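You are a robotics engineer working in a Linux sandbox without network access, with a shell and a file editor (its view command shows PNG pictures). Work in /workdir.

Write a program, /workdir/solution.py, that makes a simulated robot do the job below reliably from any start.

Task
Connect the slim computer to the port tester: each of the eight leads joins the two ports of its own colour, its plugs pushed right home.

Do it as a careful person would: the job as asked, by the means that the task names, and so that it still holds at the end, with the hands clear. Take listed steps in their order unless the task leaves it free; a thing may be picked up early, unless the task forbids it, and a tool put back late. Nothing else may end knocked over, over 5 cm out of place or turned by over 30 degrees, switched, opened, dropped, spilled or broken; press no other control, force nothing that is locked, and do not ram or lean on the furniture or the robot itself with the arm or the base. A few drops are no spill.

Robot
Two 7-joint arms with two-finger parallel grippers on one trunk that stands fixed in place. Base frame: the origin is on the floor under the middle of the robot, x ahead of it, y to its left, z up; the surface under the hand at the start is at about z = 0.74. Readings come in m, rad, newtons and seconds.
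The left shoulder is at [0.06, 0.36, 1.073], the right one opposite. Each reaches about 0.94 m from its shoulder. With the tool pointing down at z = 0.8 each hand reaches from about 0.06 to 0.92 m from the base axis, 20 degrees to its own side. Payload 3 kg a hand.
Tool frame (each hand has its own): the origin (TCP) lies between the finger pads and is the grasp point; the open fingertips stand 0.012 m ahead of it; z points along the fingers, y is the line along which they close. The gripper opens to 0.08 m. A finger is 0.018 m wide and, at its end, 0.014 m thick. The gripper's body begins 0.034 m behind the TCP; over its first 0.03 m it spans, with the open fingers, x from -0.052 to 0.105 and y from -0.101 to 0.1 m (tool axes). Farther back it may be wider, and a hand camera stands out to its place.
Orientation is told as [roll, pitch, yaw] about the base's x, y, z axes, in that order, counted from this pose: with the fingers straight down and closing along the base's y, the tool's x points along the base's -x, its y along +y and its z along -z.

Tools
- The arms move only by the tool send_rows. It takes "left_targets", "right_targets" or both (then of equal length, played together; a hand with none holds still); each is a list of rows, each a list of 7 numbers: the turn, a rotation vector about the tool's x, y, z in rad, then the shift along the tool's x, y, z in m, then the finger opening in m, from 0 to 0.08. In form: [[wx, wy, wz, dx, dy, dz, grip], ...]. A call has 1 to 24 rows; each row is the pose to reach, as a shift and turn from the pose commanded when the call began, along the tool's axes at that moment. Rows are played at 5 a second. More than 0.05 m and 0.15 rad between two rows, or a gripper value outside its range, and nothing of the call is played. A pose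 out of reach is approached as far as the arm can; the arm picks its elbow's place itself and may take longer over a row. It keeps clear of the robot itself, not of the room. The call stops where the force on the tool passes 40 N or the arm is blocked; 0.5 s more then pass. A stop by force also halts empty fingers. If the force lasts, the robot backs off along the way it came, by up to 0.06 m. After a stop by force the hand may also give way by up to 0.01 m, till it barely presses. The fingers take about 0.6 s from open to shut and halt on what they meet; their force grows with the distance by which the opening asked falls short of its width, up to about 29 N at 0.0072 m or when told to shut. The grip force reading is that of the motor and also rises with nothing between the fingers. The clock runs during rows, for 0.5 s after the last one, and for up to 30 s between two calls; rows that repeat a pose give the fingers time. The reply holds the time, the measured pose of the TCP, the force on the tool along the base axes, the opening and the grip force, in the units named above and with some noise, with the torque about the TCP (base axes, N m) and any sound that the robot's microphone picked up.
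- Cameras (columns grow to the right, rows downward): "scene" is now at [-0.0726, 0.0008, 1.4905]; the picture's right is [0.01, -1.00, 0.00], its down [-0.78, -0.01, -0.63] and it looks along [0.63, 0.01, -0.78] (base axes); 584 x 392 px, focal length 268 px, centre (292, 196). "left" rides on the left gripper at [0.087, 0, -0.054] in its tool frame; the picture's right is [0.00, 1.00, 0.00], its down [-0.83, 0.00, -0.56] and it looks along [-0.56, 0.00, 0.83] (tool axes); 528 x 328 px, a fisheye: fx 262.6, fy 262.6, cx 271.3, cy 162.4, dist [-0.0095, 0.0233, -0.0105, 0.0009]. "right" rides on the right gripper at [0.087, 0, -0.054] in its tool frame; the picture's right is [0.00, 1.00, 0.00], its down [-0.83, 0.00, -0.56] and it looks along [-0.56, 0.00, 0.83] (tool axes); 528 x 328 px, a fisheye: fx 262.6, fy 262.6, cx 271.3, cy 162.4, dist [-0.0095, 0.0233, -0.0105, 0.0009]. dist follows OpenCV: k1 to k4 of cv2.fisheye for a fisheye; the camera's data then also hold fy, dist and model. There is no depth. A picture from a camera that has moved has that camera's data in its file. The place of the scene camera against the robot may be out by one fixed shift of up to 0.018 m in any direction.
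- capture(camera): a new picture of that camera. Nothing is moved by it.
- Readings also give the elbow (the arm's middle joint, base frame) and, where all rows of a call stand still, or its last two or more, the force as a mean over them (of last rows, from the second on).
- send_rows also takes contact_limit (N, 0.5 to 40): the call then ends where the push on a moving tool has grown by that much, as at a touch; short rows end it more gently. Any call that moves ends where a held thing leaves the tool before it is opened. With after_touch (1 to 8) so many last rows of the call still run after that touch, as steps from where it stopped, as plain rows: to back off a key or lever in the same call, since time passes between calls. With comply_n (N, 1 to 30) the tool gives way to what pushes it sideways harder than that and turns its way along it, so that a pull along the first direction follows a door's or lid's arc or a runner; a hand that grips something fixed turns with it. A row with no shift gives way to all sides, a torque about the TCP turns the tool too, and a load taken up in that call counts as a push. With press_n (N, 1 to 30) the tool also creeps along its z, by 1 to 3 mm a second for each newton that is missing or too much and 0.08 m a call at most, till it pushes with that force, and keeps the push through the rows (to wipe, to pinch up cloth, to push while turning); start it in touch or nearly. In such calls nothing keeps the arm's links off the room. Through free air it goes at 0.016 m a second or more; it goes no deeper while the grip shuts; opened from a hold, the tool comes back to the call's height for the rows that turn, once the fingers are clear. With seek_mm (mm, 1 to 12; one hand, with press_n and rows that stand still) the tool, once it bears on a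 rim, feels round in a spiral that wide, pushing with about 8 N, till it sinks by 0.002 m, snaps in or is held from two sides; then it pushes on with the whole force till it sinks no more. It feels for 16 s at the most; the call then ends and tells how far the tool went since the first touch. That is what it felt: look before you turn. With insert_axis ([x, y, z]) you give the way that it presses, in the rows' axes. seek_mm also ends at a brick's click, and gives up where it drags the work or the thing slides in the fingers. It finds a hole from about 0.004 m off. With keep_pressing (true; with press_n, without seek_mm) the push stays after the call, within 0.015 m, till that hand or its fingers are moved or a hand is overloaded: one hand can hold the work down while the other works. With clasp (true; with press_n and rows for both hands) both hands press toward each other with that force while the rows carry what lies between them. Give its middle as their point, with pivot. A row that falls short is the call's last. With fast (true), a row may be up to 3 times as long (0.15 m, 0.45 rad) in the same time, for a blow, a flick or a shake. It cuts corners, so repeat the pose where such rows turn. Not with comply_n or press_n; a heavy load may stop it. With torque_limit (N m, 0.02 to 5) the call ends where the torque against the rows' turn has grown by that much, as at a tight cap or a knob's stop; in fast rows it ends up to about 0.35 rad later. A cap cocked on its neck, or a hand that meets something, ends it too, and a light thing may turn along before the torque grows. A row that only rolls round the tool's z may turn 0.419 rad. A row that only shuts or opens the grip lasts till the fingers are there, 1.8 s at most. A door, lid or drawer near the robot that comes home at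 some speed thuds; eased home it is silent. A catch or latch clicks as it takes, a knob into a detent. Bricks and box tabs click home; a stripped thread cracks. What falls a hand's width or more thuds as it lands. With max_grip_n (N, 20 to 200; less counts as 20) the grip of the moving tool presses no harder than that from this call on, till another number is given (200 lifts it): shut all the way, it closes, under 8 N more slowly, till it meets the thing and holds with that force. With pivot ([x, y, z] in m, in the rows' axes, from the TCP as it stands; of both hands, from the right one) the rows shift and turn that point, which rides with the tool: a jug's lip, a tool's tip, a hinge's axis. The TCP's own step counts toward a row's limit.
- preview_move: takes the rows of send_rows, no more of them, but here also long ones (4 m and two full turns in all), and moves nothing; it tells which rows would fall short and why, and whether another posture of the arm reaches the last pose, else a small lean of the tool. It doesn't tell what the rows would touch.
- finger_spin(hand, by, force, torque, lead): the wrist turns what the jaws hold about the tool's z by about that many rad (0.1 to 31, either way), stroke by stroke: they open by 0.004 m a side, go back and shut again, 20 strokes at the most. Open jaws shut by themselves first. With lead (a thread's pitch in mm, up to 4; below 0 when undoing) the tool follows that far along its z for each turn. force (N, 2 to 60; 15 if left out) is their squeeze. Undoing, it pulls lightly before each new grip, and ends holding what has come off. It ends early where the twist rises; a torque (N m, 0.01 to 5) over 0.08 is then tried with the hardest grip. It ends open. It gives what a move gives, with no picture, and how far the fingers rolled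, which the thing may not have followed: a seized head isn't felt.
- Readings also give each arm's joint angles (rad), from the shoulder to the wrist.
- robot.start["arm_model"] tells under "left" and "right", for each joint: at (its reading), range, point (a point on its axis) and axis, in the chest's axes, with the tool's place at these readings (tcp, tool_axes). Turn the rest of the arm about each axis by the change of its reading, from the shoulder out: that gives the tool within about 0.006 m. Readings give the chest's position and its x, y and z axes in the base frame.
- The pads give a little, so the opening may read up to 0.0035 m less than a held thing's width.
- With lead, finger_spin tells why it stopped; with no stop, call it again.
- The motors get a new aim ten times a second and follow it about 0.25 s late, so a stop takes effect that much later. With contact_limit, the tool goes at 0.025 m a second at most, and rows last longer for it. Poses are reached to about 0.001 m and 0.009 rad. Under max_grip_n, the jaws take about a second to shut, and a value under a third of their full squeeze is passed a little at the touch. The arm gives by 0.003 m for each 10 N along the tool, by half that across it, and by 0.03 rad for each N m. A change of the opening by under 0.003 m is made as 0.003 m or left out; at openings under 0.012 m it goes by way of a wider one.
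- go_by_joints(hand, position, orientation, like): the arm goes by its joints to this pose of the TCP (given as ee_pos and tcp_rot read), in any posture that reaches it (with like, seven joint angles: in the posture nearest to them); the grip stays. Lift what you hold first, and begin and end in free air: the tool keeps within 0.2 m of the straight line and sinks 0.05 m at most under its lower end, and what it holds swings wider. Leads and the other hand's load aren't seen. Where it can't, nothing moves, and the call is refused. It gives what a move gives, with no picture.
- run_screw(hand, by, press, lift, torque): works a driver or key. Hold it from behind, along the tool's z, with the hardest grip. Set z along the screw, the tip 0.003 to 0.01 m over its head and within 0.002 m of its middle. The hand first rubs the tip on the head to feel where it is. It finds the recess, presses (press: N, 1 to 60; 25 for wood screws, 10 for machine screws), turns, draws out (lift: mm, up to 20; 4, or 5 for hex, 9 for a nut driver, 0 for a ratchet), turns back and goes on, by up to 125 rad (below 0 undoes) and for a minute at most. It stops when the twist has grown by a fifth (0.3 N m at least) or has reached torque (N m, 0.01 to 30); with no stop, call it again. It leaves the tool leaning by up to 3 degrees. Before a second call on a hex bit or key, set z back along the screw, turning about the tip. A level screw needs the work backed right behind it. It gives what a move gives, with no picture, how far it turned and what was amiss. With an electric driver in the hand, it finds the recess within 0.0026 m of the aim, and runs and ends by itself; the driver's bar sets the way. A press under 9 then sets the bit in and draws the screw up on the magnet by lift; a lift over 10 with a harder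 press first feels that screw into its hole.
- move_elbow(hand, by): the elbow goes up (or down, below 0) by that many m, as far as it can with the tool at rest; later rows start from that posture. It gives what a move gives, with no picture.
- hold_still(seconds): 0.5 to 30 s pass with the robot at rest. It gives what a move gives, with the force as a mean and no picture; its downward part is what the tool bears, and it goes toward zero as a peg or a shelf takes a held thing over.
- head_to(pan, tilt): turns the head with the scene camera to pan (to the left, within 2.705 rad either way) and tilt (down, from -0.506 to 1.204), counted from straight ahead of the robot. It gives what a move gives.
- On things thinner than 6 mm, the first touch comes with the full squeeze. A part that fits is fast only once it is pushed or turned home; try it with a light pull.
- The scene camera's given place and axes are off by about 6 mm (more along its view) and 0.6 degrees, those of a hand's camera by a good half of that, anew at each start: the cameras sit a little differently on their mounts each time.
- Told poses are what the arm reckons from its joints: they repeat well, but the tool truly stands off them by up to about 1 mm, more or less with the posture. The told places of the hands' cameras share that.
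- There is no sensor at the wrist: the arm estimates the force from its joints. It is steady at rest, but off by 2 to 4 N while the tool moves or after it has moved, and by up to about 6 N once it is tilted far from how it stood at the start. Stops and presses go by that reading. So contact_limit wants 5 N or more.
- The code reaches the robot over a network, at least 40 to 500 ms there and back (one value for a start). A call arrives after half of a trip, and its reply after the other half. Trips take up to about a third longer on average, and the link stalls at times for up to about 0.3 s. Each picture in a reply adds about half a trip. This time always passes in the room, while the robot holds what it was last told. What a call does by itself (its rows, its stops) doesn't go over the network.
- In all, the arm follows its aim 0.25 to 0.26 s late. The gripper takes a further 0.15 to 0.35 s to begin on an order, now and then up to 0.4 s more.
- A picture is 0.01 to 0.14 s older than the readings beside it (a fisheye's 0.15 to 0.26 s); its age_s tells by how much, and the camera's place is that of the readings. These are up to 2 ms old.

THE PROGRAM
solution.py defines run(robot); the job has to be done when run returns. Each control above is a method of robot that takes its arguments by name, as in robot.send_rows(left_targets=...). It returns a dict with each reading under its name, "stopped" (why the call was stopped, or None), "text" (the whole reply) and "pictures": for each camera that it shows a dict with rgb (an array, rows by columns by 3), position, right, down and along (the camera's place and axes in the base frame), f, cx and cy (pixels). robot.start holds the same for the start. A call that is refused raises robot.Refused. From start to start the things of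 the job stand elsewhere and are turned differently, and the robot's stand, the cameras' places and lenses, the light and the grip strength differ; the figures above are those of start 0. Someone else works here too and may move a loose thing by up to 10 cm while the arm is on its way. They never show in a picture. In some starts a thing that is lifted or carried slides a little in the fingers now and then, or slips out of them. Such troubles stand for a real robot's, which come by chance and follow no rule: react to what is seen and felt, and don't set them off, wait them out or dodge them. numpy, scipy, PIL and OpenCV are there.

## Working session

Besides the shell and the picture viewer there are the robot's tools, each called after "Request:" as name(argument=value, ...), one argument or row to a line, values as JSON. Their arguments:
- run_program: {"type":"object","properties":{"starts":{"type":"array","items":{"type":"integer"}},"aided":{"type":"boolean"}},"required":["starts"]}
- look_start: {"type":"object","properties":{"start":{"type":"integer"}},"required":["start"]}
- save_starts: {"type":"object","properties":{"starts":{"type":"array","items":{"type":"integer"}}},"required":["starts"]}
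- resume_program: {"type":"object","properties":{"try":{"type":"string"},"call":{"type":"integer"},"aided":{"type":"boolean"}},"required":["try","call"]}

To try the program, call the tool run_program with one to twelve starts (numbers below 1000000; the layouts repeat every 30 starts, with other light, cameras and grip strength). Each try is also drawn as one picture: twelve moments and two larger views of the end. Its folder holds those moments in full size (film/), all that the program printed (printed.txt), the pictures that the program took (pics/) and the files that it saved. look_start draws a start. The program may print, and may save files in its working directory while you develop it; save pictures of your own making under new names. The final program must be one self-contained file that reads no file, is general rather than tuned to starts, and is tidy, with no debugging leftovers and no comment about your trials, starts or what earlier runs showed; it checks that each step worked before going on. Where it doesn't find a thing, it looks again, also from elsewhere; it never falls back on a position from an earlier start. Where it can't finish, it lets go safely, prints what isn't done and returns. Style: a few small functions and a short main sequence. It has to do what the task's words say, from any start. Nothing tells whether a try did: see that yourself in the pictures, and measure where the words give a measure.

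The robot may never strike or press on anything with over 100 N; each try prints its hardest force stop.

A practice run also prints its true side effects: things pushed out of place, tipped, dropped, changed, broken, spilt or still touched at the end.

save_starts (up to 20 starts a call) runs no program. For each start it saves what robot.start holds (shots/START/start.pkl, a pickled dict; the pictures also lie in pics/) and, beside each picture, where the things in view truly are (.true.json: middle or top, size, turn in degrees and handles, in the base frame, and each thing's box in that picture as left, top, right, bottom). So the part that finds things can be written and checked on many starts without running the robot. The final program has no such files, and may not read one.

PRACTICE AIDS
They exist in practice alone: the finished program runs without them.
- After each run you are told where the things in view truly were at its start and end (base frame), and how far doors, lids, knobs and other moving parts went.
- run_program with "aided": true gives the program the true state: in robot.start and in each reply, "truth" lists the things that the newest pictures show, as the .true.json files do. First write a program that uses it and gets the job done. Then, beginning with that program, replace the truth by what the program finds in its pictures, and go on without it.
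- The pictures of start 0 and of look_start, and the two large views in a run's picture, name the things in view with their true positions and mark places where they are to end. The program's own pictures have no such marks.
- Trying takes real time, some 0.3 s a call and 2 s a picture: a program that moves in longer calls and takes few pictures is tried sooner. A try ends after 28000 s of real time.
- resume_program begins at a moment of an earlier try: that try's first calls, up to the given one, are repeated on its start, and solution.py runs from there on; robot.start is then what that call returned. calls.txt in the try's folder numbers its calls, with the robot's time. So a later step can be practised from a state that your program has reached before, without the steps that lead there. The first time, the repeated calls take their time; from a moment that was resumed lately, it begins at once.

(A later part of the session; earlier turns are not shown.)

```bash
cd /workdir; cat dev/p1_*.py dev/p2_*.py dev/p3_*.py
```

```text
"""Join a computer and a port tester with eight colour-coded leads.

Lengths are in metres and poses are 4 x 4 matrices in the base frame. A box's frame lies in
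the middle of its row of ports, x into the box and z up. A plug's frame lies on its shoulder
(where the body meets the metal tip), x toward the tip: when it is home, it is the port's frame.
"""
from collections import Counter, namedtuple

import cv2
import numpy as np
from scipy.ndimage import gaussian_filter1d, percentile_filter
from scipy.optimize import linear_sum_assignment
from scipy.sparse.csgraph import dijkstra
from scipy.spatial import cKDTree
from scipy.spatial.transform import Rotation

TABLE, ROOM = 0.74, 0.44
PORT_HEIGHT, PORT_PITCH = 0.042, 0.03
BOX_WIDTH, BOX_DEPTH, TOP = 0.266, 0.16, 0.0301
PATCH_SIDE, PATCH_LOW, PATCH_HIGH, TAG_NEAR, TAG_FAR = 0.0136, -0.014, 0.023, 0.0032, 0.0223
RELIEF_WIDTH, CABLE, LEAD, SAG = 0.006, 0.004, 0.56, 1.1e-4
FINGER_THICK, FINGER_WIDE, FINGER_TIP, OPEN = 0.014, 0.018, 0.012, 0.08

Kind = namedtuple("Kind", "tint width height body tip round")
KINDS = {
    "black": Kind((0.34, 0.33, 0.33), 0.012, 0.012, 0.030, 0.010, True),
    "red": Kind((1.34, 0.42, 0.38), 0.020, 0.011, 0.028, 0.009, False),
    "blue": Kind((0.38, 0.63, 1.23), 0.016, 0.009, 0.028, 0.009, False),
    "white": Kind((1.55, 1.49, 1.41), 0.016, 0.009, 0.028, 0.009, False),
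    "yellow": Kind((1.62, 1.32, 0.31), 0.015, 0.013, 0.025, 0.014, False),
    "green": Kind((0.58, 1.16, 0.52), 0.010, 0.010, 0.026, 0.014, True),
    "pink": Kind((1.52, 0.98, 1.14), 0.010, 0.010, 0.026, 0.014, True),
    "orange": Kind((1.53, 0.80, 0.32), 0.010, 0.010, 0.026, 0.014, True),
}
COLOURS = list(KINDS)
FINGERS_DOWN = np.diag([-1.0, 1.0, -1.0, 1.0])


# ---------------------------------------------------------------- geometry

def pose(x=0.0, y=0.0, z=0.0, roll=0.0, pitch=0.0, yaw=0.0):
    m = np.eye(4)
    m[:3, :3] = Rotation.from_euler("xyz", [roll, pitch, yaw]).as_matrix()
    m[:3, 3] = x, y, z
    return m


def twist(change):
    """The pose of a shift (three numbers) and a rotation vector (three more)."""
    m = np.eye(4)
    m[:3, :3] = cv2.Rodrigues(np.array(change[3:], float))[0]
    m[:3, 3] = change[:3]
    return m


def between(a, b):
    """The shift and rotation vector that lead from pose a to pose b, in a's axes."""
    m = np.linalg.inv(a) @ b
    return np.r_[m[:3, 3], Rotation.from_matrix(m[:3, :3]).as_rotvec()]


def place(frame, points):
    return np.asarray(points, float) @ frame[:3, :3].T + frame[:3, 3]


def local(frame, points):
    return (np.asarray(points, float) - frame[:3, 3]) @ frame[:3, :3]


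def angles(frame):
    return Rotation.from_matrix(frame[:3, :3]).as_euler("xyz")


def heading(frame):
    return np.arctan2(frame[1, 0], frame[0, 0])


def level(frame):
    return pose(*frame[:3, 3], yaw=heading(frame))


def raised(frame, height):
    return pose(z=height) @ frame


def apart(a, b):
    """The distance of two frames along the table."""
    return np.linalg.norm(a[:2, 3] - b[:2, 3])


def grid(xs, ys, zs):
    return np.stack(np.meshgrid(xs, ys, zs, indexing="ij"), -1).reshape(-1, 3)


def solve(misfit, spread, start=None, rounds=4):
    """Robust least squares for parameters that are expected within +-spread of zero."""
    spread = np.asarray(spread, float)
    x = np.zeros(len(spread)) if start is None else start / spread
    for _ in range(rounds):
        r = misfit(x * spread)
        slope = np.stack([(misfit((x + e) * spread) - r) * 1e3 for e in np.eye(len(x)) * 1e-3], 1)
        weighted = slope / (1 + (r / 2) ** 2)[:, None]
        x = x - np.linalg.solve(slope.T @ weighted + np.eye(len(x)), weighted.T @ r + x)
    return x * spread


# ---------------------------------------------------------------- pictures

class View:
    """A hand camera's picture; `mount` corrects the told place of the camera."""

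    def __init__(self, picture, mount):
        self.lens = picture
        self.rgb = picture["rgb"].astype(np.float32)
        axes = np.array([picture["right"], picture["down"], picture["along"]]).T
        self.told = pose(*picture["position"])
        self.told[:3, :3] = Rotation.from_matrix(axes).as_matrix()
        self.frame = self.told @ twist(mount)
        self.hidden = np.zeros(self.rgb.shape[:2], np.uint8)

    def project(self, points):
        p, k = local(self.frame, points), self.lens["dist"]
        r = np.hypot(p[..., 0], p[..., 1]) + 1e-12
        t = np.arctan2(r, p[..., 2])
        gain = t * np.polyval([k[3], k[2], k[1], k[0], 1], t * t) / r
        focal, centre = [self.lens["f"], self.lens["fy"]], [self.lens["cx"], self.lens["cy"]]
        return p[..., :2] * gain[..., None] * focal + centre

    def shows(self, pixels):
        height, width = self.rgb.shape[:2]
        u, v = pixels[..., 0], pixels[..., 1]
        inside_lens = np.hypot(u - self.lens["cx"], v - self.lens["cy"]) < 1.03 * self.lens["f"]
        return inside_lens & (u > 2) & (u < width - 3) & (v > 2) & (v < height - 3)

    def hide(self, frame, xs, ys, zs):
        """Mark what a cuboid covers."""
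        for low, high in zip(ys[:-1], ys[1:]):
            corners = self.project(place(frame, grid(xs, [low, high], zs)))
            cv2.fillConvexPoly(self.hidden, cv2.convexHull(np.int32(np.round(corners))), 1)

    def sample(self, pixels):
        rows = pixels.reshape(len(pixels), -1, 2).astype(np.float32)
        return cv2.remap(self.rgb, rows, None, cv2.INTER_CUBIC).reshape(*pixels.shape[:-1], 3)

    def colour_at(self, points):
        return self.sample(self.project(points))


def ramp(value, zero, one):
    return np.clip((value - zero) / (one - zero), 0, 1)


def chroma(rgb):
    """Hue and saturation as the angle and length of a complex number."""
    return np.asarray(rgb, np.float32) @ np.exp(2j * np.pi / 3 * np.arange(3)).astype(np.complex64)


def likeness(rgb, grey):
    """How much each pixel looks like each lead's colour, given the table's grey."""
    seen = rgb / grey
    tints = np.array([kind.tint for kind in KINDS.values()], np.float32)
    shade = np.clip(seen.max(-1, keepdims=True) / 0.9, 0.45, 1)
    share = chroma(seen)[..., None] / chroma(tints) / shade
    like = ramp(abs(np.angle(share)), 0.27, 0.14) * ramp(abs(share), 0.15, 0.75)
    white = np.minimum(KINDS["white"].tint[0], 255 / grey[..., 0]).clip(1.08) - 1
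    dull = ramp(abs(chroma(seen)) / (seen.mean(-1) + 0.3), 0.22, 0.14)
    like[..., COLOURS.index("white")] = dull * ramp((seen[..., 0] - 1) / white, 0.25, 0.7)
    like[..., COLOURS.index("black")] = dull * ramp(seen.mean(-1), 0.62, 0.42)
    return like.astype(np.float32)


def table_grey(rgb):
    """The commonest dull colour among the given pixels."""
    rgb = rgb.reshape(-1, 3)
    dull = rgb[(np.ptp(rgb, axis=1) < 0.3 * rgb.max(1)) & (rgb.max(1) > 45)]
    return np.median(dull, 0) if len(dull) else np.full(3, 128, np.float32)


# ---------------------------------------------------------------- the two boxes

SLOTS = np.array([(0, (3.5 - slot) * PORT_PITCH, 0) for slot in range(8)])
ON_PATCH = grid([0], [-0.009, 0.009], [-0.009, 0.008, 0.018])
ON_TAG = grid([0.008, 0.018], [-0.009, 0.009], [TOP])
OFF_PATCH = np.array([(0, 0, -0.02), (0, 0, 0.027), (0.028, 0, TOP)])
LOOSE_BOX, KNOWN_BOX = [3e-3, 3e-3, 3e-3, 5e-3, 5e-3, 0.02], [3e-3, 3e-3, 1e-3, 3e-3, 1e-3, 0.02]
BOX_VIEWS = [(-0.05, 0, 0.13), (-0.03, 0, 0.06), (-0.06, -0.02, 0.07, 0, 0, 0.7), (-0.06, 0.02, 0.07, 0, 0, -0.7),
             (-0.05, 0, 0.09, 0, -0.4), (-0.06, 0, 0.09, 0.45, -0.1), (-0.06, 0, 0.09, -0.45, -0.1)]


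def spot_box(view, near, wide=False):
    """The frame of the row of eight coloured patches near a frame, and how many it matched."""
    grey = table_grey(view.rgb[20:200])
    like = np.delete(likeness(view.rgb, grey), COLOURS.index("white"), -1)
    like = cv2.GaussianBlur(like, (0, 0), 1.5)
    marks = SLOTS[:, None] + np.vstack([ON_PATCH, ON_TAG, OFF_PATCH])
    weights = np.r_[np.full(10, 1 / 10), np.full(3, -1 / 5)].astype(np.float32)
    for reach, turn, count in [(0.16, 0.28, 73)] * wide + [(0.016, 0.09, 13), (0.004, 0.02, 7)]:
        shifts = grid(np.linspace(-reach, reach, count), np.linspace(-reach, reach, count // 2 + 1), [0])
        best = (-np.inf, near)
        for yaw in np.linspace(-turn, turn, 9):
            frame = near @ pose(yaw=yaw)
            pixels = view.project(place(frame, shifts[:, None, None] + marks))
            u, v = (np.where(view.shows(pixels), pixels[..., i] + 0.5, 0).astype(int) for i in (0, 1))
            score = np.einsum("nspc,p->nsc", like[v, u], weights).max(1).sum(1)
            if score.max() > best[0]:
                best = (score.max(), frame @ pose(*shifts[score.argmax()]))
        near = best[1]
    return near, best[0]


def patch_rims():
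    """Points on the borders of the patches on a box's face and top, each with its way out, its way along and a point inside."""
    rims = []
    for corner, up, length in ((np.array([0, 0, PATCH_LOW]), np.array([0, 0, 1]), PATCH_HIGH - PATCH_LOW),
                               (np.array([TAG_NEAR, 0, TOP]), np.array([1, 0, 0]), TAG_FAR - TAG_NEAR)):
        left, inside = np.array([0, 1, 0]), corner + up * (length - 0.006)
        for side in (1, -1):
            rims += [(corner + side * PATCH_SIDE * left + at * up, side * left, up, inside) for at in np.arange(0.003, length - 0.002, 0.006)]
            rims += [(corner + (side > 0) * length * up + at * left, side * up, left, inside) for at in np.linspace(-0.01, 0.01, 5)]
    return (np.array(rims) + SLOTS[:, None, None] * [[1], [0], [0], [1]]).reshape(-1, 4, 3).transpose(1, 0, 2)


def patch_edges(view, box, reach):
    """Points on the patches' borders (box frame), with the pixel and the normal seen for each."""
    points, outward, along, inside = patch_rims()
    pixels = view.project(place(box, points))
    along = view.project(place(box, points + 1e-3 * along)) - pixels
    normals = along[:, ::-1] * (1, -1) / np.linalg.norm(along, axis=1, keepdims=True)
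    normals *= np.sign(((view.project(place(box, points + 1e-3 * outward)) - pixels) * normals).sum(1))[:, None]
    inside = np.median(view.colour_at(place(box, inside[:, None] + grid([0], [-0.008, 0, 0.008], [0]))), 1)
    steps = np.arange(-reach - 2, reach + 2.1, 0.25)
    profile = view.sample(pixels[:, None] + steps[:, None] * normals[:, None])
    unlike = np.linalg.norm(profile - inside[:, None], axis=2)
    rise = gaussian_filter1d(unlike, 2.5, order=1)
    leaves_patch = unlike[:, :-16] < 0.45 * unlike[:, 16:]
    peak = (rise[:, 8:-8] * leaves_patch * np.exp(-(steps[8:-8] / reach) ** 2)).argmax(1) + 8
    before, top, after = (rise[np.arange(len(peak)), peak + i] for i in (-1, 0, 1))
    offset = steps[peak] + 0.125 * (before - after) / np.minimum(before - 2 * top + after, -1e-6)
    good = view.shows(pixels) & (top > 1.2) & (top >= np.maximum(before, after)) & (abs(offset) < reach)
    return points[good], (pixels + offset[:, None] * normals)[good], normals[good]


def edge_misfit(view, box, edges):
    points, pixels, normals = edges
    return ((view.project(place(box, points)) - pixels) * normals).sum(1) / 0.25


def fit_box(view, box, spread):
    """The box's frame fitted to one view, and how many edge points bear it out."""
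    for reach in (6, 3, 2):
        edges = patch_edges(view, box, reach)
        box = box @ twist(solve(lambda x: edge_misfit(view, box @ twist(x), edges) * 2 / reach, spread))
    return box, int((abs(edge_misfit(view, box, edges)) < 2.5).sum())


def calibrate(views, boxes):
    """The camera's mount and the box's frame that agree with all the views of it."""
    edges = [patch_edges(view, box, 2) for view, box in zip(views, boxes)]
    guess = pose(*boxes[0][:2, 3], TABLE + PORT_HEIGHT, yaw=heading(boxes[0]))

    def misfit(x):
        for view in views:
            view.frame = view.told @ twist(x[:6])
        return np.concatenate([edge_misfit(v, guess @ twist(x[6:]), e) for v, e in zip(views, edges)])

    x = None
    for noise in (60, 20, 6):
        x = solve(lambda x: misfit(x) / noise, [4e-3, 4e-3, 4e-3] + [7e-3] * 3 + [0.01, 0.01, 3e-3, 0.01, 0.02, 0.05], x)
    return x[:6], guess @ twist(x[6:]), np.median(abs(misfit(x))) * 0.25


def port_colours(view, box):
    """Which colour each of the eight ports has, and how badly the colours match."""
    seen = np.median(view.colour_at(place(box, SLOTS[:, None] + np.vstack([ON_PATCH[2::3], ON_TAG]))), 1).clip(1)
    tints = np.array([kind.tint for kind in KINDS.values()])
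    seen, tints = (np.log(c / c.mean(0) + 0.1) for c in (seen, tints))
    unlike = ((seen[:, None] - tints) ** 2).sum(2)
    slots, colours = linear_sum_assignment(unlike)
    return [COLOURS[i] for i in colours], unlike[slots, colours].sum()


def agreement(view, box, order):
    """How well the ports show these colours in this order, from 0 to 1."""
    rgb = view.colour_at(place(box, SLOTS[:, None] + np.vstack([ON_PATCH, ON_TAG])))
    like = likeness(rgb, table_grey(view.rgb[20:200]))
    return np.median([like[slot, :, COLOURS.index(colour)].mean() for slot, colour in enumerate(order)])


def locate_box(view, near, order=None, wide=False):
    """The box's frame and its support, from a rough frame. The colours settle which port is which."""
    near = spot_box(view, near, wide)[0]
    fits = [fit_box(view, near @ pose(y=slots * PORT_PITCH), LOOSE_BOX) for slots in (-1, 0, 1)]
    return max(fits, key=lambda fit: agreement(view, fit[0], order) if order else -port_colours(view, fit[0])[1])
# ---------------------------------------------------------------- the leads

Plug = namedtuple("Plug", "colour frame score")


class Plan:
    """The table from straight above, each spot from the nearest view: what colour of lead lies where."""

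    def __init__(self, views, frame, xs, ys, step):
        self.frame = pose(*frame[:2, 3], TABLE + 0.007, yaw=heading(frame))
        self.step, self.corner = step, np.array([xs[0], ys[0]])
        xs, ys = np.arange(*xs, step), np.arange(*ys, step)
        self.points = place(self.frame, grid(xs, ys, [0])).reshape(len(xs), -1, 3)
        self.rgb = np.zeros(self.points.shape, np.float32); self.sum = 1e-30  # dbg
        likes, nearness = zip(*map(self.redraw, views))
        self.seen = np.float32(sum(nearness) > 0)
        self.like = sum(like * near[..., None] for like, near in zip(likes, nearness)) / (sum(nearness) + 1e-30)[..., None]
        disc = cv2.getStructuringElement(cv2.MORPH_ELLIPSE, (round(0.007 / step),) * 2)
        self.thick = cv2.morphologyEx(self.like, cv2.MORPH_OPEN, disc)

    def redraw(self, view):
        pixels = view.project(self.points)
        seen = view.shows(pixels)
        u, v = pixels[seen].T.astype(int)
        seen[seen] = view.hidden[v, u] == 0
        rgb = np.clip(view.sample(pixels), 0, 255)
        away = np.linalg.norm(self.points[..., :2] - view.frame[:2, 3], axis=2)
        grey = table_grey(rgb[seen & (away < 0.25)])
        light = np.where(seen & (abs(chroma(rgb / grey)) < 0.06), rgb[..., 0] / grey[0], 1)
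        sparse = percentile_filter(light[::8, ::8], 65, 13).clip(0.7, 1.3)
        light = cv2.resize(cv2.blur(sparse, (5, 5)), light.shape[::-1])
        w = (seen * np.exp(-away / 0.015))[..., None]; self.rgb = self.rgb + w * rgb; self.sum = self.sum + w  # dbg
        return likeness(rgb, light[..., None] * grey), np.float32(seen * np.exp(-away / 0.015))

    def cells(self, points):
        return ((local(self.frame, points)[..., 1::-1] - self.corner[::-1]) / self.step).astype(np.float32)

    def mark(self, plug):
        """Enter a plug's metal tip, which has no colour of its own, among the thick things."""
        kind, outline = KINDS[plug.colour], np.zeros(self.seen.shape, np.uint8)
        corners = place(plug.frame, grid([-0.005, kind.tip], np.array([-0.5, 0.5]) * (kind.width - 0.004), [0]))
        cv2.fillConvexPoly(outline, cv2.convexHull(np.int32(self.cells(corners))), 1)
        self.thick[outline > 0, COLOURS.index(plug.colour)] = 1

    def read(self, layer, points):
        cells = self.cells(points)
        found = cv2.remap(layer, cells.reshape(len(cells), -1, 2), None, cv2.INTER_LINEAR)
        return found.reshape(points.shape[:-1] + layer.shape[2:])

    def foreign(self, layer, colour, points):
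        """How much a layer shows of the other colours at these points."""
        return np.delete(self.read(layer, points), COLOURS.index(colour), -1).max(-1)

    def shows(self, plug):
        around = place(plug.frame, grid([-0.025, -0.012, 0.002], [-0.004, 0.004], [0]))
        return self.read(self.seen, around).min() > 0.5


def match_plug(plan, colour, middle):
    """The plug that best explains a thick spot of its colour."""
    kind, layer = KINDS[colour], np.ascontiguousarray(plan.like[..., COLOURS.index(colour)])
    xs, half = np.linspace(-kind.body / 2 + 0.002, kind.body / 2 - 0.002, 6), kind.width / 2
    body = grid(xs, np.linspace(0.002 - half, half - 0.002, 3), [0])
    flanks = grid(xs, [-half - 0.005, half + 0.005], [0])
    ahead = grid(kind.body / 2 + np.array([0.005, 0.012, 0.019]), [-0.003, 0, 0.003], [0])
    shoulders = grid(-kind.body / 2 - np.array([0.012, 0.018]), [-0.007, 0.007], [0])
    cable = grid(-kind.body / 2 - np.array([0.008, 0.016, 0.024, 0.032]), [-0.002, 0, 0.002], [0])
    best = Plug(colour, pose(*middle), -1)
    for yaws, reach in ((np.arange(0, 6.28, 0.2), 0.01), (np.linspace(-0.12, 0.12, 9), 0.002)):
        frames = np.array([best.frame @ pose(yaw=yaw) for yaw in yaws])
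        shifts = grid(np.linspace(-reach, reach, 9), np.linspace(-0.002, 0.002, 3), [0])

        def found(marks):
            points = np.einsum("fij,spj->fspi", frames[:, :3, :3], shifts[:, None] + marks) + best.frame[:3, 3]
            return plan.read(layer, points)

        trail = found(cable).reshape(len(yaws), -1, 4, 3).max(-1).mean(-1)
        score = (found(body).mean(-1) + 0.5 * trail - found(flanks).mean(-1)
                 - 0.7 * found(ahead).mean(-1) - 0.5 * found(shoulders).mean(-1))
        i, j = np.unravel_index(score.argmax(), score.shape)
        best = Plug(colour, frames[i] @ pose(*shifts[j]), float(score[i, j]))
    frame = best.frame @ pose(kind.body / 2)
    frame[2, 3] = TABLE + kind.height / 2
    return best._replace(frame=frame)


def find_plugs(plan, colours):
    plugs, cells = [], round(0.03 / plan.step)
    for colour in colours:
        thick = cv2.GaussianBlur(plan.like[..., COLOURS.index(colour)], (0, 0), 0.004 / plan.step)
        for _ in range(12):
            row, column = np.unravel_index(thick.argmax(), thick.shape)
            if thick[row, column] < 0.45:
                break
            plugs.append(match_plug(plan, colour, plan.points[row, column]))
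            cv2.circle(thick, (int(column), int(row)), cells, 0, -1)
    return [plug for plug in plugs if plug.score > 0.6 and plan.shows(plug)]


def trace(plan, colour, start):
    """Points on a lead's cable, and how far along it each lies from a start."""
    like, thick = (layer[..., COLOURS.index(colour)] for layer in (plan.like, plan.thick))
    thin = (cv2.blur(like, (3, 3)) > 0.3) & (cv2.dilate(thick, np.ones((5, 5))) < 0.3)
    points = np.vstack([start[:3, 3], plan.points[::3, ::3][thin[::3, ::3]]])
    tree = cKDTree(points[:, :2])
    along = dijkstra(tree.sparse_distance_matrix(tree, 0.03, output_type="coo_matrix").tocsr(), indices=0)
    return points[np.isfinite(along)], along[np.isfinite(along)]


def plug_corners(kind):
    """The corners of a plug's body: a cylinder or a cuboid, with bevelled edges."""
    if kind.round:
        ring = np.exp(1j * np.arange(16) * np.pi / 8) * kind.width / 2
        return np.array([(x, at.real, at.imag) for x in (-0.0003, 0.0003 - kind.body) for at in ring])
    half = np.array([kind.body, kind.width, kind.height]) / 2
    signs = grid(*[[-1, 1]] * 3)
    return (signs[:, None] * (half - 0.0012 * (1 - np.eye(3)))).reshape(-1, 3) - (kind.body / 2, 0, 0)


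def plug_edges(view, plug, reach):
    """Points on the outline of a plug's body (its frame), with the pixel and the normal seen for each."""
    kind = KINDS[plug.colour]
    corners = plug_corners(kind)
    flat = view.project(place(plug.frame, corners))
    ring = cv2.convexHull(np.float32(flat), returnPoints=False)[:, 0]
    ring = np.r_[ring, ring[0]]
    lengths = np.r_[0, np.linalg.norm(np.diff(flat[ring], axis=0), axis=1).cumsum()]
    marks = np.arange(0.5, 64) / 64 * lengths[-1]
    points = np.stack([np.interp(marks, lengths, corners[ring, i]) for i in range(3)], 1)
    along = np.diff(flat[ring], axis=0)[np.searchsorted(lengths, marks) - 1]
    normals = along[:, ::-1] * (1, -1) / np.linalg.norm(along, axis=1, keepdims=True)
    pixels = view.project(place(plug.frame, points))
    normals *= np.sign(((pixels - flat.mean(0)) * normals).sum(1))[:, None]
    steps = np.arange(-reach, reach + 0.1, 0.25)
    profile = view.sample(pixels[:, None] + steps[:, None] * normals[:, None])
    around = view.colour_at(place(plug.frame, grid(np.linspace(-0.06, 0.03, 12), np.linspace(-0.05, 0.05, 12), [0])))
    light = (profile / table_grey(around)).mean(-1)
    body = {"black": -1.5 * light.clip(0, 0.8), "white": 2 * np.log(light.clip(0.7))}.get(plug.colour)
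    if body is None:
        body = likeness(profile, table_grey(around))[..., COLOURS.index(plug.colour)]
    fall = np.maximum(-gaussian_filter1d(body, 2, order=1, mode="nearest"), 1e-6)
    offset = fall ** 4 @ steps / (fall ** 4).sum(1)
    beside_relief = (points[:, 0] > 0.0013 - kind.body) | (abs(points[:, 1]) > 0.0045)
    good = (fall.max(1) > 0.025) & (abs(offset) < 0.8 * reach) & beside_relief
    return points[good], (pixels + offset[:, None] * normals)[good], normals[good]


def fit_plug(views, plug):
    """The plug, flat or on its edge, fitted to its outline in several views; its score is the share of the outline found."""
    kind = KINDS[plug.colour]
    guesses = [pose(0.002), pose(-0.004)] + [pose(z=(kind.width - kind.height) / 2, roll=np.pi / 2)] * (not kind.round)
    return max((fit_outline(views, plug._replace(frame=plug.frame @ guess)) for guess in guesses), key=lambda fit: fit.score)


def fit_outline(views, plug):
    spread = [3e-3, 3e-3, 2e-3, 1e-4 if KINDS[plug.colour].round else 0.08, 0.06, 0.1, 0.5]
    guess, change = plug.frame, np.zeros(7)
    for reach in (8, 6, 4, 3):
        edges = [plug_edges(view, plug, reach) for view in views]

        def misfit(x):
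            return np.concatenate([edge_misfit(v, guess @ twist(x[:6]), e) + 4 * (x[6] - 0.45) for v, e in zip(views, edges)]) / reach

        change = solve(misfit, spread, change, rounds=3)
        found = (abs(misfit(change)) < 1.5).sum() / 64 / len(views)
        plug = Plug(plug.colour, guess @ twist(change[:6]), found - 0.1 * abs(change[6]))
    return plug


def front_edge(view, plug):
    """How much higher a held plug's front edge is seen than expected, its slope, and how far it is from straight."""
    kind = KINDS[plug.colour]
    across, heights = np.linspace(-1, 1, 15) * (kind.width / 2 - 0.003), np.arange(-0.007, 0.007, 0.0001)
    crown = np.sqrt(kind.width ** 2 / 4 - across ** 2) if kind.round else np.full(15, kind.height / 2)
    points = grid([-0.0003 if kind.round else -0.0012], across, heights).reshape(15, -1, 3) + crown[:, None, None] * (0, 0, 1)
    rgb = view.colour_at(place(plug.frame, points))
    if plug.colour in ("black", "white"):
        unlike = np.linalg.norm(rgb - np.median(rgb[5:10, 20:45], (0, 1)), axis=2)
    else:
        unlike = -(chroma(rgb) / chroma(kind.tint)).real
    rise = gaussian_filter1d(unlike, 3, order=1).clip(1e-6)
    typical = np.median(rise, 0)
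    first = np.argmax(typical > 0.4 * typical.max())
    height = heights[first + typical[first:first + 8].argmax()]
    weight = (rise * np.exp(-((heights - height) / 0.0012) ** 2)) ** 4
    found = weight @ heights / weight.sum(1)
    line = solve(lambda x: (x[0] + x[1] * across - found) / 6e-5, [0.005, 0.3], np.array([height, 0]), rounds=8)
    return *line, np.median(abs(line[0] + line[1] * across - found))


def on_edge(plug):
    return abs(plug.frame[2, 1]) > 0.7


def standing_height(plug):
    return KINDS[plug.colour].width if on_edge(plug) else KINDS[plug.colour].height
```

```bash
cd /workdir; cat dev/p4_*.py dev/p5_*.py dev/p6_*.py
```

```text
# ---------------------------------------------------------------- the hands

POSTURE = [-0.7, -0.3, 0.8, 2.3, 0.35, 0.9, -0.3]
HULL = np.vstack([grid([-0.016, 0.016], np.linspace(-0.095, 0.095, 13), [0.033]),
                  grid([-0.025, 0.025], np.linspace(-0.103, 0.103, 13), [0.052]),
                  grid([-0.032, 0.032], np.linspace(-0.103, 0.103, 13), [0.075]),
                  grid([-0.088, -0.05, 0.03, 0.054], [-0.024, 0, 0.024], [0.044]),
                  grid([-0.107], [-0.024, 0, 0.024], [0.062]),
                  grid([-0.01, 0.01], [-0.027, 0.027], [-0.012, 0.005]), grid([-0.01, 0.01], [-0.04, 0.04], [0.02])])


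class Hand:
    """One arm with its camera and its box. Its frame has x ahead of the camera and z up the hand."""

    def __init__(self, robot, side):
        self.robot, self.side, self.out = robot, side, 1 if side == "left" else -1
        self.shoulder = pose(*robot.start["arm_model"][side]["point"][0])
        self.other, self.mount, self.box, self.order, self.home = None, np.zeros(6), None, [], set()
        self.grip, self.held, self.heard, self.tries, self.lies = OPEN, None, "", Counter(), {}
        self.read(robot.start)
        self.aim, self.yaw = self.tool, heading(self.tool)

    def read(self, reply):
        self.tool = pose(*reply[f"{self.side}_ee_pos"], *reply[f"{self.side}_tcp_rot"])
        self.force = np.array(reply[f"{self.side}_wrist_force"])
        self.width, self.joints = reply[f"{self.side}_width"], np.array(reply[f"{self.side}_joint angles"])
        self.heard += "".join(line for line in reply["text"].splitlines() if line.startswith("heard"))

    def bearing(self, frame):
        """The direction from the shoulder to a pose."""
        ahead, aside = frame[:2, 3] - self.shoulder[:2, 3]
        return np.arctan2(aside, ahead)

    def numbers(self, frame, last_yaw=0.0):
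        """A pose as six numbers, with the yaw counted so that the wrist gets there from the last one."""
        roll, pitch, yaw = angles(frame)
        yaws = yaw + 2 * np.pi * np.arange(-1, 2)
        strain = np.maximum(abs(self.out * (yaws - self.bearing(frame)) + 0.6) - 2.9, 0)
        return np.array([*frame[:3, 3], roll, pitch, yaws[np.argmin(abs(yaws - last_yaw) + 12 * strain)]])

    def rows(self, frames):
        changes = [between(self.aim @ FINGERS_DOWN, frame @ FINGERS_DOWN) for frame in frames]
        return [[*map(float, change[3:]), *map(float, change[:3]), float(self.grip)] for change in changes]

    def played(self, frames, reply):
        """Take in the reply to these poses; tell whether the hand went all the way."""
        self.read(reply)
        short = f"{self.side} hand out of reach" in reply["text"] and np.linalg.norm(between(frames[-1], self.tool)) > 0.003
        self.aim = self.tool if reply["stopped"] or short else frames[-1]
        self.yaw = np.unwrap([self.yaw, *map(heading, frames), heading(self.aim)])[-1]
        return not (reply["stopped"] or short)

    def go(self, *frames, **how):
        return move({self: frames}, **how)

    def reach(self, goal):
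        """Go to a pose in free air and take out what the arm misses it by."""
        arrived = self.go(goal, step=0.02, rest=1)
        miss = between(self.aim, self.tool)
        if arrived and (np.linalg.norm(miss[:3]) > 0.0009 or np.linalg.norm(miss[3:]) > 0.012):
            self.aim = self.aim @ twist(0.7 * miss)
            arrived = self.go(goal, rest=1)
        return arrived

        self.grip = opening
        return self.go(self.aim, rest=3)

    def above(self, height):
        """The present pose, at least so high over the table."""
        return raised(self.aim, max(TABLE + height - self.aim[2, 3], 0))

    def look(self):
        view = View(self.robot.capture(camera=self.side)["pictures"][self.side], self.mount)
        for side in (1, -1):
            span = side * (self.width / 2 + np.array([-0.002, FINGER_THICK + 0.003]))
            view.hide(self.tool, [-0.011, 0.011], span, [-FINGER_TIP - 0.002, 0.01])
            view.hide(self.tool, [-0.011, 0.011], span + side * 0.012, [0.006, 0.04])
        return view

    def port(self, colour):
        return self.box @ pose(*SLOTS[self.order.index(colour)])

    def lead_end(self, colour):
        """Where the cable of a lead ends on this hand's side, as last known."""
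        if self.held:
            return self.aim @ pose(-0.02)
        if colour in self.home:
            return self.port(colour) @ pose(-0.06)
        return self.lies.get(colour, self.box @ pose(-0.2)) @ pose(-0.04)

    def middle(self):
        """The frame on the table between the two boxes' faces."""
        return pose(*(self.box[:2, 3] + self.other.box[:2, 3]) / 2, TABLE, yaw=(heading(self.box) + heading(self.other.box)) / 2)

    def off_shoulder(self, frame, least=0.28):
        """The pose, moved ahead if the arm cannot fold that far."""
        ahead, aside = frame[:2, 3] - self.shoulder[:2, 3]
        return pose(max(np.sqrt(max(least ** 2 - aside ** 2, 0)) - ahead, 0)) @ frame

    def fits(self, frame, margin=0.0):
        """Whether the hand can stand at a pose, clear of the boxes, their plugs and the things at the sides."""
        hull = place(frame, HULL)
        for hand in (self, self.other):
            x, y, z = local(hand.box, hull).T
            if ((x > -0.002 - margin) & (x < BOX_DEPTH) & (abs(y) < BOX_WIDTH / 2 + 0.003 + margin) & (z < TOP + 0.003)).any():
                return False
            for colour in hand.home:
                aside = abs(y - SLOTS[hand.order.index(colour), 1])
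                if ((x > -0.034 - margin) & (x < 0) & (aside < 0.016 + margin) & (z < KINDS[colour].height / 2 + 0.001)).any():
                    return False
        within = abs(local(self.middle(), hull)[:, 1]).max() < ROOM + 0.04 - margin
        return within and 0.225 + margin < apart(frame, self.shoulder) < 0.79 - margin


def move(routes, step=0.045, rest=0, **limits):
    """Take each hand through its poses, all in step; tell whether they got there."""
    hands = list(routes)
    tracks = {hand: [np.r_[hand.aim[:3, 3], angles(hand.aim)[:2], hand.yaw]] for hand in hands}
    for goals in zip(*routes.values()):
        legs = {hand: hand.numbers(goal, tracks[hand][-1][5]) - tracks[hand][-1] for hand, goal in zip(hands, goals)}
        count = max(int(max(np.linalg.norm(leg[:3]) / step, abs(leg[3:]).sum() / 0.14)) + 1 for leg in legs.values())
        for hand, leg in legs.items():
            tracks[hand] += [tracks[hand][-1] + leg * (i + 1) / count for i in range(count)]
    tracks = {hand: [pose(*at) for at in track[1:] + track[-1:] * rest] for hand, track in tracks.items()}
    for first in range(0, len(tracks[hands[0]]), 22):
        parts = {hand: track[first:first + 22] for hand, track in tracks.items()}
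        reply = hands[0].robot.send_rows(**{f"{h.side}_targets": h.rows(part) for h, part in parts.items()}, **limits)
        if not all([hand.played(part, reply) for hand, part in parts.items()]):
            return False
    return True


def park(*hands):
    """Take the hands out of the way, and the arms back to their usual posture."""
    spots = {hand: pose(0.48, hand.out * 0.5, TABLE + 0.28) for hand in hands}
    move({hand: [hand.above(0.2), spot] for hand, spot in spots.items()}, step=0.04)
    for hand, spot in spots.items():
        if abs(hand.joints - POSTURE).max() > 0.9:
            hand.read(hand.robot.go_by_joints(hand=hand.side, position=spot[:3, 3].tolist(), orientation=[0, 0, 0], like=POSTURE))
            hand.aim, hand.yaw = hand.tool, heading(hand.tool)


def study_box(hand, first_look):
    """Find the hand's box, read its colours and calibrate the camera on it."""
    hand.go(first_look, rest=2)
    box, score = spot_box(hand.look(), pose(*first_look[:2, 3] + (0.12, 0), TABLE + PORT_HEIGHT), wide=True)
    if score < 3 or hand.out * box[1, 3] < 0:
        return False
    views, boxes, order = [], [], None
    for stand in BOX_VIEWS:
        hand.go(level(box) @ pose(*stand), rest=2)
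        views.append(hand.look())
        boxes.append(locate_box(views[-1], boxes[0] if boxes else box, order)[0])
        box = pose(*boxes[0][:2, 3], TABLE + PORT_HEIGHT, yaw=heading(boxes[0]))
        order = port_colours(views[0], boxes[0])[0]
    hand.go(hand.above(0.2))
    mount, box, error = calibrate(views, boxes)
    note(hand.side, round(score, 1), "".join(c[:3] for c in order), np.round(mount * 1000, 1), hand.numbers(box), round(error, 2), [round(float(agreement(v, box, order)), 1) for v in views])  # dbg
    if error < 0.45 and agreement(views[0], box, order) > 0.3 and abs(box[2, 3] - TABLE - PORT_HEIGHT) < 0.01:
        hand.mount, hand.box, hand.order = mount, box, order
    return hand.box is not None


def follow_box(hand, view):
    """Bring the box's frame up to date; tell whether the view shows the box."""
    box, support = fit_box(view, hand.box, KNOWN_BOX)
    if support < 90 or agreement(view, box, hand.order) < 0.25:
        box, support = locate_box(view, hand.box, hand.order, wide=True)
    note("box", hand.side, support, np.round(between(hand.box, box) * 1000, 1), round(float(agreement(view, box, hand.order)), 2))  # dbg
    if support < 70 or agreement(view, box, hand.order) < 0.25:
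        return False
    hand.box = box
    return True
# ---------------------------------------------------------------- looking at the table

def table_plan(hand, views, frame, xs, ys, step):
    """A plan of the table and the plugs on it, leaving out the boxes and what is plugged into them."""
    for view in views:
        for owner in (hand, hand.other):
            view.hide(owner.box, [-0.002, BOX_DEPTH], np.linspace(-0.5, 0.5, 5) * BOX_WIDTH, [0.003 - PORT_HEIGHT, TOP])
            for colour in owner.home:
                view.hide(owner.port(colour), [-0.04, 0], np.array([-0.5, 0.5]) * (KINDS[colour].width + 0.003), [-0.007, 0.007])
    plan = Plan(views, frame, xs, ys, step)
    plugs = sorted(find_plugs(plan, COLOURS), key=lambda plug: -plug.score)
    plugs = [plug for plug in plugs if abs(local(hand.middle(), plug.frame[:3, 3])[1]) < ROOM + 0.02]
    for plug in plugs:
        plan.mark(plug)
    dump_plan(plan, plugs)  # dbg
    return plan, plugs


def port_is_empty(hand, view, colour):
    kind = KINDS[colour]
    back = grid(np.linspace(0.003 - kind.body, -0.01, 4), [-0.002, 0, 0.002], [kind.height / 2 - 0.002])
    grey = table_grey(view.rgb[20:200]) * (0.8 if colour == "black" else 1)
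    seen = likeness(view.colour_at(place(hand.port(colour), back)), grey)[:, COLOURS.index(colour)].mean()
    if seen < 0.6: note("EMPTY?", hand.side, colour, seen)  # dbg
    return seen < 0.25


def survey(hands):
    """Look over the whole table with both hands."""
    views = []
    for back in (0.19, 0.03):
        spots = {hand: hand.middle() @ pose(-back, hand.out * 0.25, 0.17, pitch=0.35) for hand in hands}
        for hand in hands:
            hand.grip = OPEN
        move({hand: [hand.above(0.15), spot] for hand, spot in spots.items()}, rest=2)
        views += [hand.look() for hand in hands]
    for hand, view in zip(hands, views[2:]):
        if follow_box(hand, view):
            hand.home -= {colour for colour in hand.home if port_is_empty(hand, view, colour)}
    return table_plan(hands[0], views, hands[0].middle(), (-0.37, 0.1), (-ROOM - 0.05, ROOM + 0.05), 0.001)


def examine(hand, plug):
    """Look at a plug from close by, from two sides: its exact pose and a plan of what lies round it."""
    spot, views = pose(*plug.frame[:2, 3], TABLE + 0.1, yaw=heading(plug.frame)), []
    stand = spot @ (pose(-0.045, yaw=np.pi) if np.cos(heading(spot) - hand.bearing(spot)) < -0.7 else pose(0.03))
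    for side in (-1, 1):
        hand.go(hand.off_shoulder(stand @ pose(0, side * 0.06, pitch=0.3)), rest=2)
        note("   joints", hand.joints)  # dbg
        views.append(hand.look())
    plan, plugs = table_plan(hand, views, spot, (-0.13, 0.06), (-0.08, 0.08), 0.0007)
    for seen in plugs:
        if seen.colour == plug.colour and apart(seen.frame, spot) < 0.045:
            return settled(fit_plug(views, seen), plan), plan
    return None, plan


def settled(plug, plan):
    """The plug, laid level on the table unless it is seen to rest on something."""
    kind, half = KINDS[plug.colour], standing_height(plug) / 2
    ends = place(plug.frame, [(0, 0, 0), (-kind.body, 0, 0)])[:, 2] - TABLE - half
    beneath = place(level(plug.frame), grid(np.arange(-0.055, kind.tip, 0.002), np.linspace(-1, 1, 12) * (kind.width / 2 + 0.003), [0]))
    note("fit", plug.colour, round(plug.score, 2), plug.frame[:3, 3], angles(plug.frame), round(crowding(plan, plug.colour, beneath), 1), np.round(ends * 1000, 1))  # dbg
    if ends.max() > (0.002 if crowding(plan, plug.colour, beneath) > 0.3 else 0.005):
        return plug
    return plug._replace(frame=pose(*plug.frame[:2, 3], TABLE + half, roll=on_edge(plug) * np.pi / 2, yaw=heading(plug.frame)))


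def crowding(plan, colour, points):
    """0 where no other lead lies at these points, 1 for a cable and 3 for a plug."""
    plugs, cables = (np.sort(plan.foreign(layer, colour, points))[-6:].mean() for layer in (plan.thick, plan.like))
    return float(2 * ramp(plugs, 0.25, 0.6) + ramp(cables, 0.25, 0.6))
# ---------------------------------------------------------------- ways to get at a plug

Way = namedtuple("Way", "deed cost frame width end direct", defaults=(None, None, False))


def grasp_at(plan, plug, back, pitch):
    """The grasp so far behind a plug's shoulder; it costs more where the fingers come down on other leads."""
    kind = KINDS[plug.colour]
    width = kind.width if back < kind.body + FINGER_WIDE / 2 else RELIEF_WIDTH
    x, y, z = place(plug.frame, (-back, 0, 0))
    beside = width / 2 + np.linspace(0.002, FINGER_THICK + 0.005, 12)
    crowd = crowding(plan, plug.colour, place(level(plug.frame), grid(np.linspace(-0.011, 0.011, 12) - back, np.r_[-beside, beside], [0])))
    tips = max(z - standing_height(plug) / 2 + 0.0015, min(TABLE + CABLE, z - 0.0017) if crowd > 0.3 else 0)
    z = tips + FINGER_TIP * np.cos(pitch) + FINGER_WIDE / 2 * np.sin(pitch)
    return Way("move", crowd + 0.6 * pitch, pose(x, y, z, pitch=pitch, yaw=heading(plug.frame)), width)


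def overhung(hand, frame):
    """Whether the cables of plugs that are home may hang over a place."""
    offsets = [local(owner.port(colour), frame[:3, 3]) * (1, owner.out, 1) for owner in (hand, hand.other) for colour in owner.home]
    return any(ahead > -0.1 and -0.12 < outward < 0.04 for ahead, outward, _ in offsets)


def has_wide_neighbour(hand, colour):
    """Whether a plug that is home leaves no room for a finger beside this one's body."""
    beside = [KINDS[other].width for other in hand.home if abs(hand.order.index(other) - hand.order.index(colour)) == 1]
    return PORT_PITCH - (KINDS[colour].width + max(beside, default=0)) / 2 < FINGER_THICK + 0.0008


def grasps(hand, plan, plug):
    """The grasps that the hand has room for: to insert the plug with, or only to move it."""
    body, by_relief = KINDS[plug.colour].body, has_wide_neighbour(hand, plug.colour)
    backs = [body - 0.005, body - 0.009, body - 0.001, body - 0.012, body + 0.002, 0.006, 0.001, body + FINGER_WIDE / 2 + 0.002]
    for rank, back in enumerate(backs):
        options = (grasp_at(plan, plug, back, pitch) for pitch in (0, 0.17, 0.34, 0.5) if pitch < 0.17 + 40 * back)
        way = next((way for way in options if hand.fits(way.frame)), None)
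        if way:
            way = way._replace(cost=way.cost * (1 + 2 * overhung(hand, way.frame)))
            pitch, on_relief = angles(way.frame)[1] - angles(plug.frame)[1], way.width == RELIEF_WIDTH
            yield way._replace(cost=way.cost + 0.03 * rank + 1.2 + on_relief)
            most = 0.12 if on_relief else -1 if by_relief else min((back - 0.013) / 0.024, 0.4)
            direct = -0.35 < pitch < most and not on_edge(plug)
            if (direct or pitch < 0.1 and back > 0.022 and not on_relief) and not beside_box(hand, plug):
                extra = 0.5 * (on_relief and not by_relief) if direct else 0.9 - 30 * min(back - 0.022, 0.005)
                yield way._replace(deed="insert", cost=way.cost + 0.03 * rank + extra, direct=direct)


def nearest_box(hand, plug):
    return level(min(hand.box, hand.other.box, key=lambda box: apart(box, plug.frame)))


def beside_box(hand, plug):
    """Whether a plug lies so far back that its lead passes under a box."""
    return local(nearest_box(hand, plug), place(plug.frame, (-0.04, 0, 0)))[0] > -0.005


def rakes(hand, plan, plug):
    """The strokes of the fingertips that draw a plug away from a box, if it lies too near one to be grasped."""
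    kind, box = KINDS[plug.colour], nearest_box(hand, plug)
    held = pose(*place(plug.frame, (-0.03, 0, 0))[:2], TABLE + 0.0135, yaw=heading(plug.frame))
    clear = [length for length in np.arange(0, 0.16, 0.005) if hand.fits(pose(*-length * box[:3, 0]) @ held, 0.004)]
    if not clear or clear[0] == 0 or beside_box(hand, plug):
        return
    far_side = local(box, place(plug.frame, grid([-0.036, 0], [-kind.width / 2, kind.width / 2], [0])))[:, 0].max()
    ahead, side, _ = local(box, place(plug.frame, (-0.02, 0, 0)))
    lane = grid(np.arange(ahead - clear[0] - 0.035, far_side + 0.025, 0.002), side + np.linspace(-0.02, 0.035, 14) * hand.out, [0])
    crowd, on_top = crowding(plan, plug.colour, place(box, lane)), standing_height(plug) - 0.002
    for cost, near_edge, height in ((0.8, far_side + 0.004, 0.005), (1.0, far_side + 0.001, 0.005), (1.3, ahead - 0.003, on_top),
                                    (1.4, ahead - 0.009, on_top), (1.5, ahead - 0.014, on_top)):
        starts = (box @ pose(near_edge, side, TABLE + height - box[2, 3], pitch=pitch) @ pose(FINGER_WIDE / 2, 0, FINGER_TIP) for pitch in (0, -0.2, -0.4))
        start = next(filter(hand.fits, starts), None)
        if start is not None:
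            yield Way("rake", cost + crowd + 6 * overhung(hand, held), start, end=pose(*-(clear[0] + 0.022) * box[:3, 0]) @ start)


def tugs(hand, plan, plug):
    """The grasps of a plug's cable that draw the plug out into the open."""
    points, along = trace(plan, plug.colour, plug.frame @ pose(-0.04))
    spots = place(hand.middle(), grid(np.arange(-0.28, -0.13, 0.02), hand.out * np.arange(-0.1, 0.35, 0.02), [0]))
    toward = plug.frame[:3, 3] - spots
    span = np.linalg.norm(spots - hand.other.lead_end(plug.colour)[:3, 3], axis=1)
    for length in np.arange(0.02, min(along.max() - 0.03, 0.25), 0.015):
        ahead, behind = (points[np.argsort(abs(along - length - side))[:5]].mean(0) for side in (-0.008, 0.008))
        frame = pose(*(ahead + behind)[:2] / 2, TABLE + FINGER_TIP + 0.001, yaw=np.arctan2(*(ahead - behind)[1::-1]))
        share = ((length + 0.04) / np.linalg.norm(toward, axis=1, keepdims=True)).clip(0, 1)
        lands = local(hand.middle(), spots + share * toward)
        misplaced = abs(lands[:, 0] + 0.2) + 0.2 * abs(hand.out * lands[:, 1] - 0.27) + 9 * (span + length - min(along.max(), LEAD - 0.03)).clip(0)
        best = misplaced.argmin()
        footprint = place(frame, grid(np.linspace(-0.011, 0.011, 12), np.linspace(-0.026, 0.026, 27), [0]))
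        if hand.fits(frame, 0.003) and np.linalg.norm(points - frame[:3, 3], axis=1).min() < 0.008 and misplaced[best] < 0.25:
            end = pose(*spots[best, :2], TABLE + 0.025, yaw=np.arctan2(*toward[best, 1::-1]))
            yield Way("tug", 2.5 + 12 * misplaced[best] + 2 * crowding(plan, plug.colour, footprint), frame, CABLE, end)


def cheapest(hand, plug, ways, barred):
    """The best of the ways to deal with a plug; a deed grows dearer each time it is tried."""
    ways = [way._replace(cost=way.cost + 0.8 * hand.tries[plug.colour, way.deed]) for way in ways]
    return min((way for way in ways if not (barred and way.deed == "insert")), key=lambda way: way.cost, default=None)


def free_spot(hand, plan, colour):
    """A place on the table where a plug has room round it, can be grasped and keeps its lead nearly straight."""
    spots = place(hand.middle(), grid(np.arange(-0.29, -0.035, 0.005), hand.out * np.arange(0.1, 0.4, 0.01), [0]))
    facing = pose(yaw=heading(hand.middle()) + hand.out * np.pi / 2)
    worth = -0.05 * np.linalg.norm(spots - hand.aim[:3, 3], axis=1)
    for layer, enough, length in ((plan.like, 0.03, 0.04), (plan.thick, 0.04, 0.04), (plan.thick, 0.015, 0.14)):
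        taken = (np.delete(layer, COLOURS.index(colour), -1).max(-1) > 0.4) | (plan.seen == 0)
        room = cv2.distanceTransform(np.uint8(~taken), cv2.DIST_L2, 3) * plan.step
        worth += plan.read(room, spots[:, None] + place(facing, grid(-np.arange(0, length + 0.01, 0.02), [0], [0]))).min(1).clip(0, enough)
    span = np.linalg.norm(place(facing, (-0.04, 0, 0)) + spots - hand.other.lead_end(colour)[:3, 3], axis=1)
    least, most = (0.35, LEAD - 0.1) if hand.other.held or colour in hand.other.home else (LEAD - 0.06, LEAD - 0.01)
    worth -= 0.5 * (span - most).clip(0) + 0.15 * (least - span).clip(0)
    spots = [pose(*spot) @ facing for spot in spots[np.argsort(-worth)[:600]]]
    return next((spot for spot in spots if hand.fits(spot @ pose(-0.035, 0, 0.013), 0.012)), spots[0])
```

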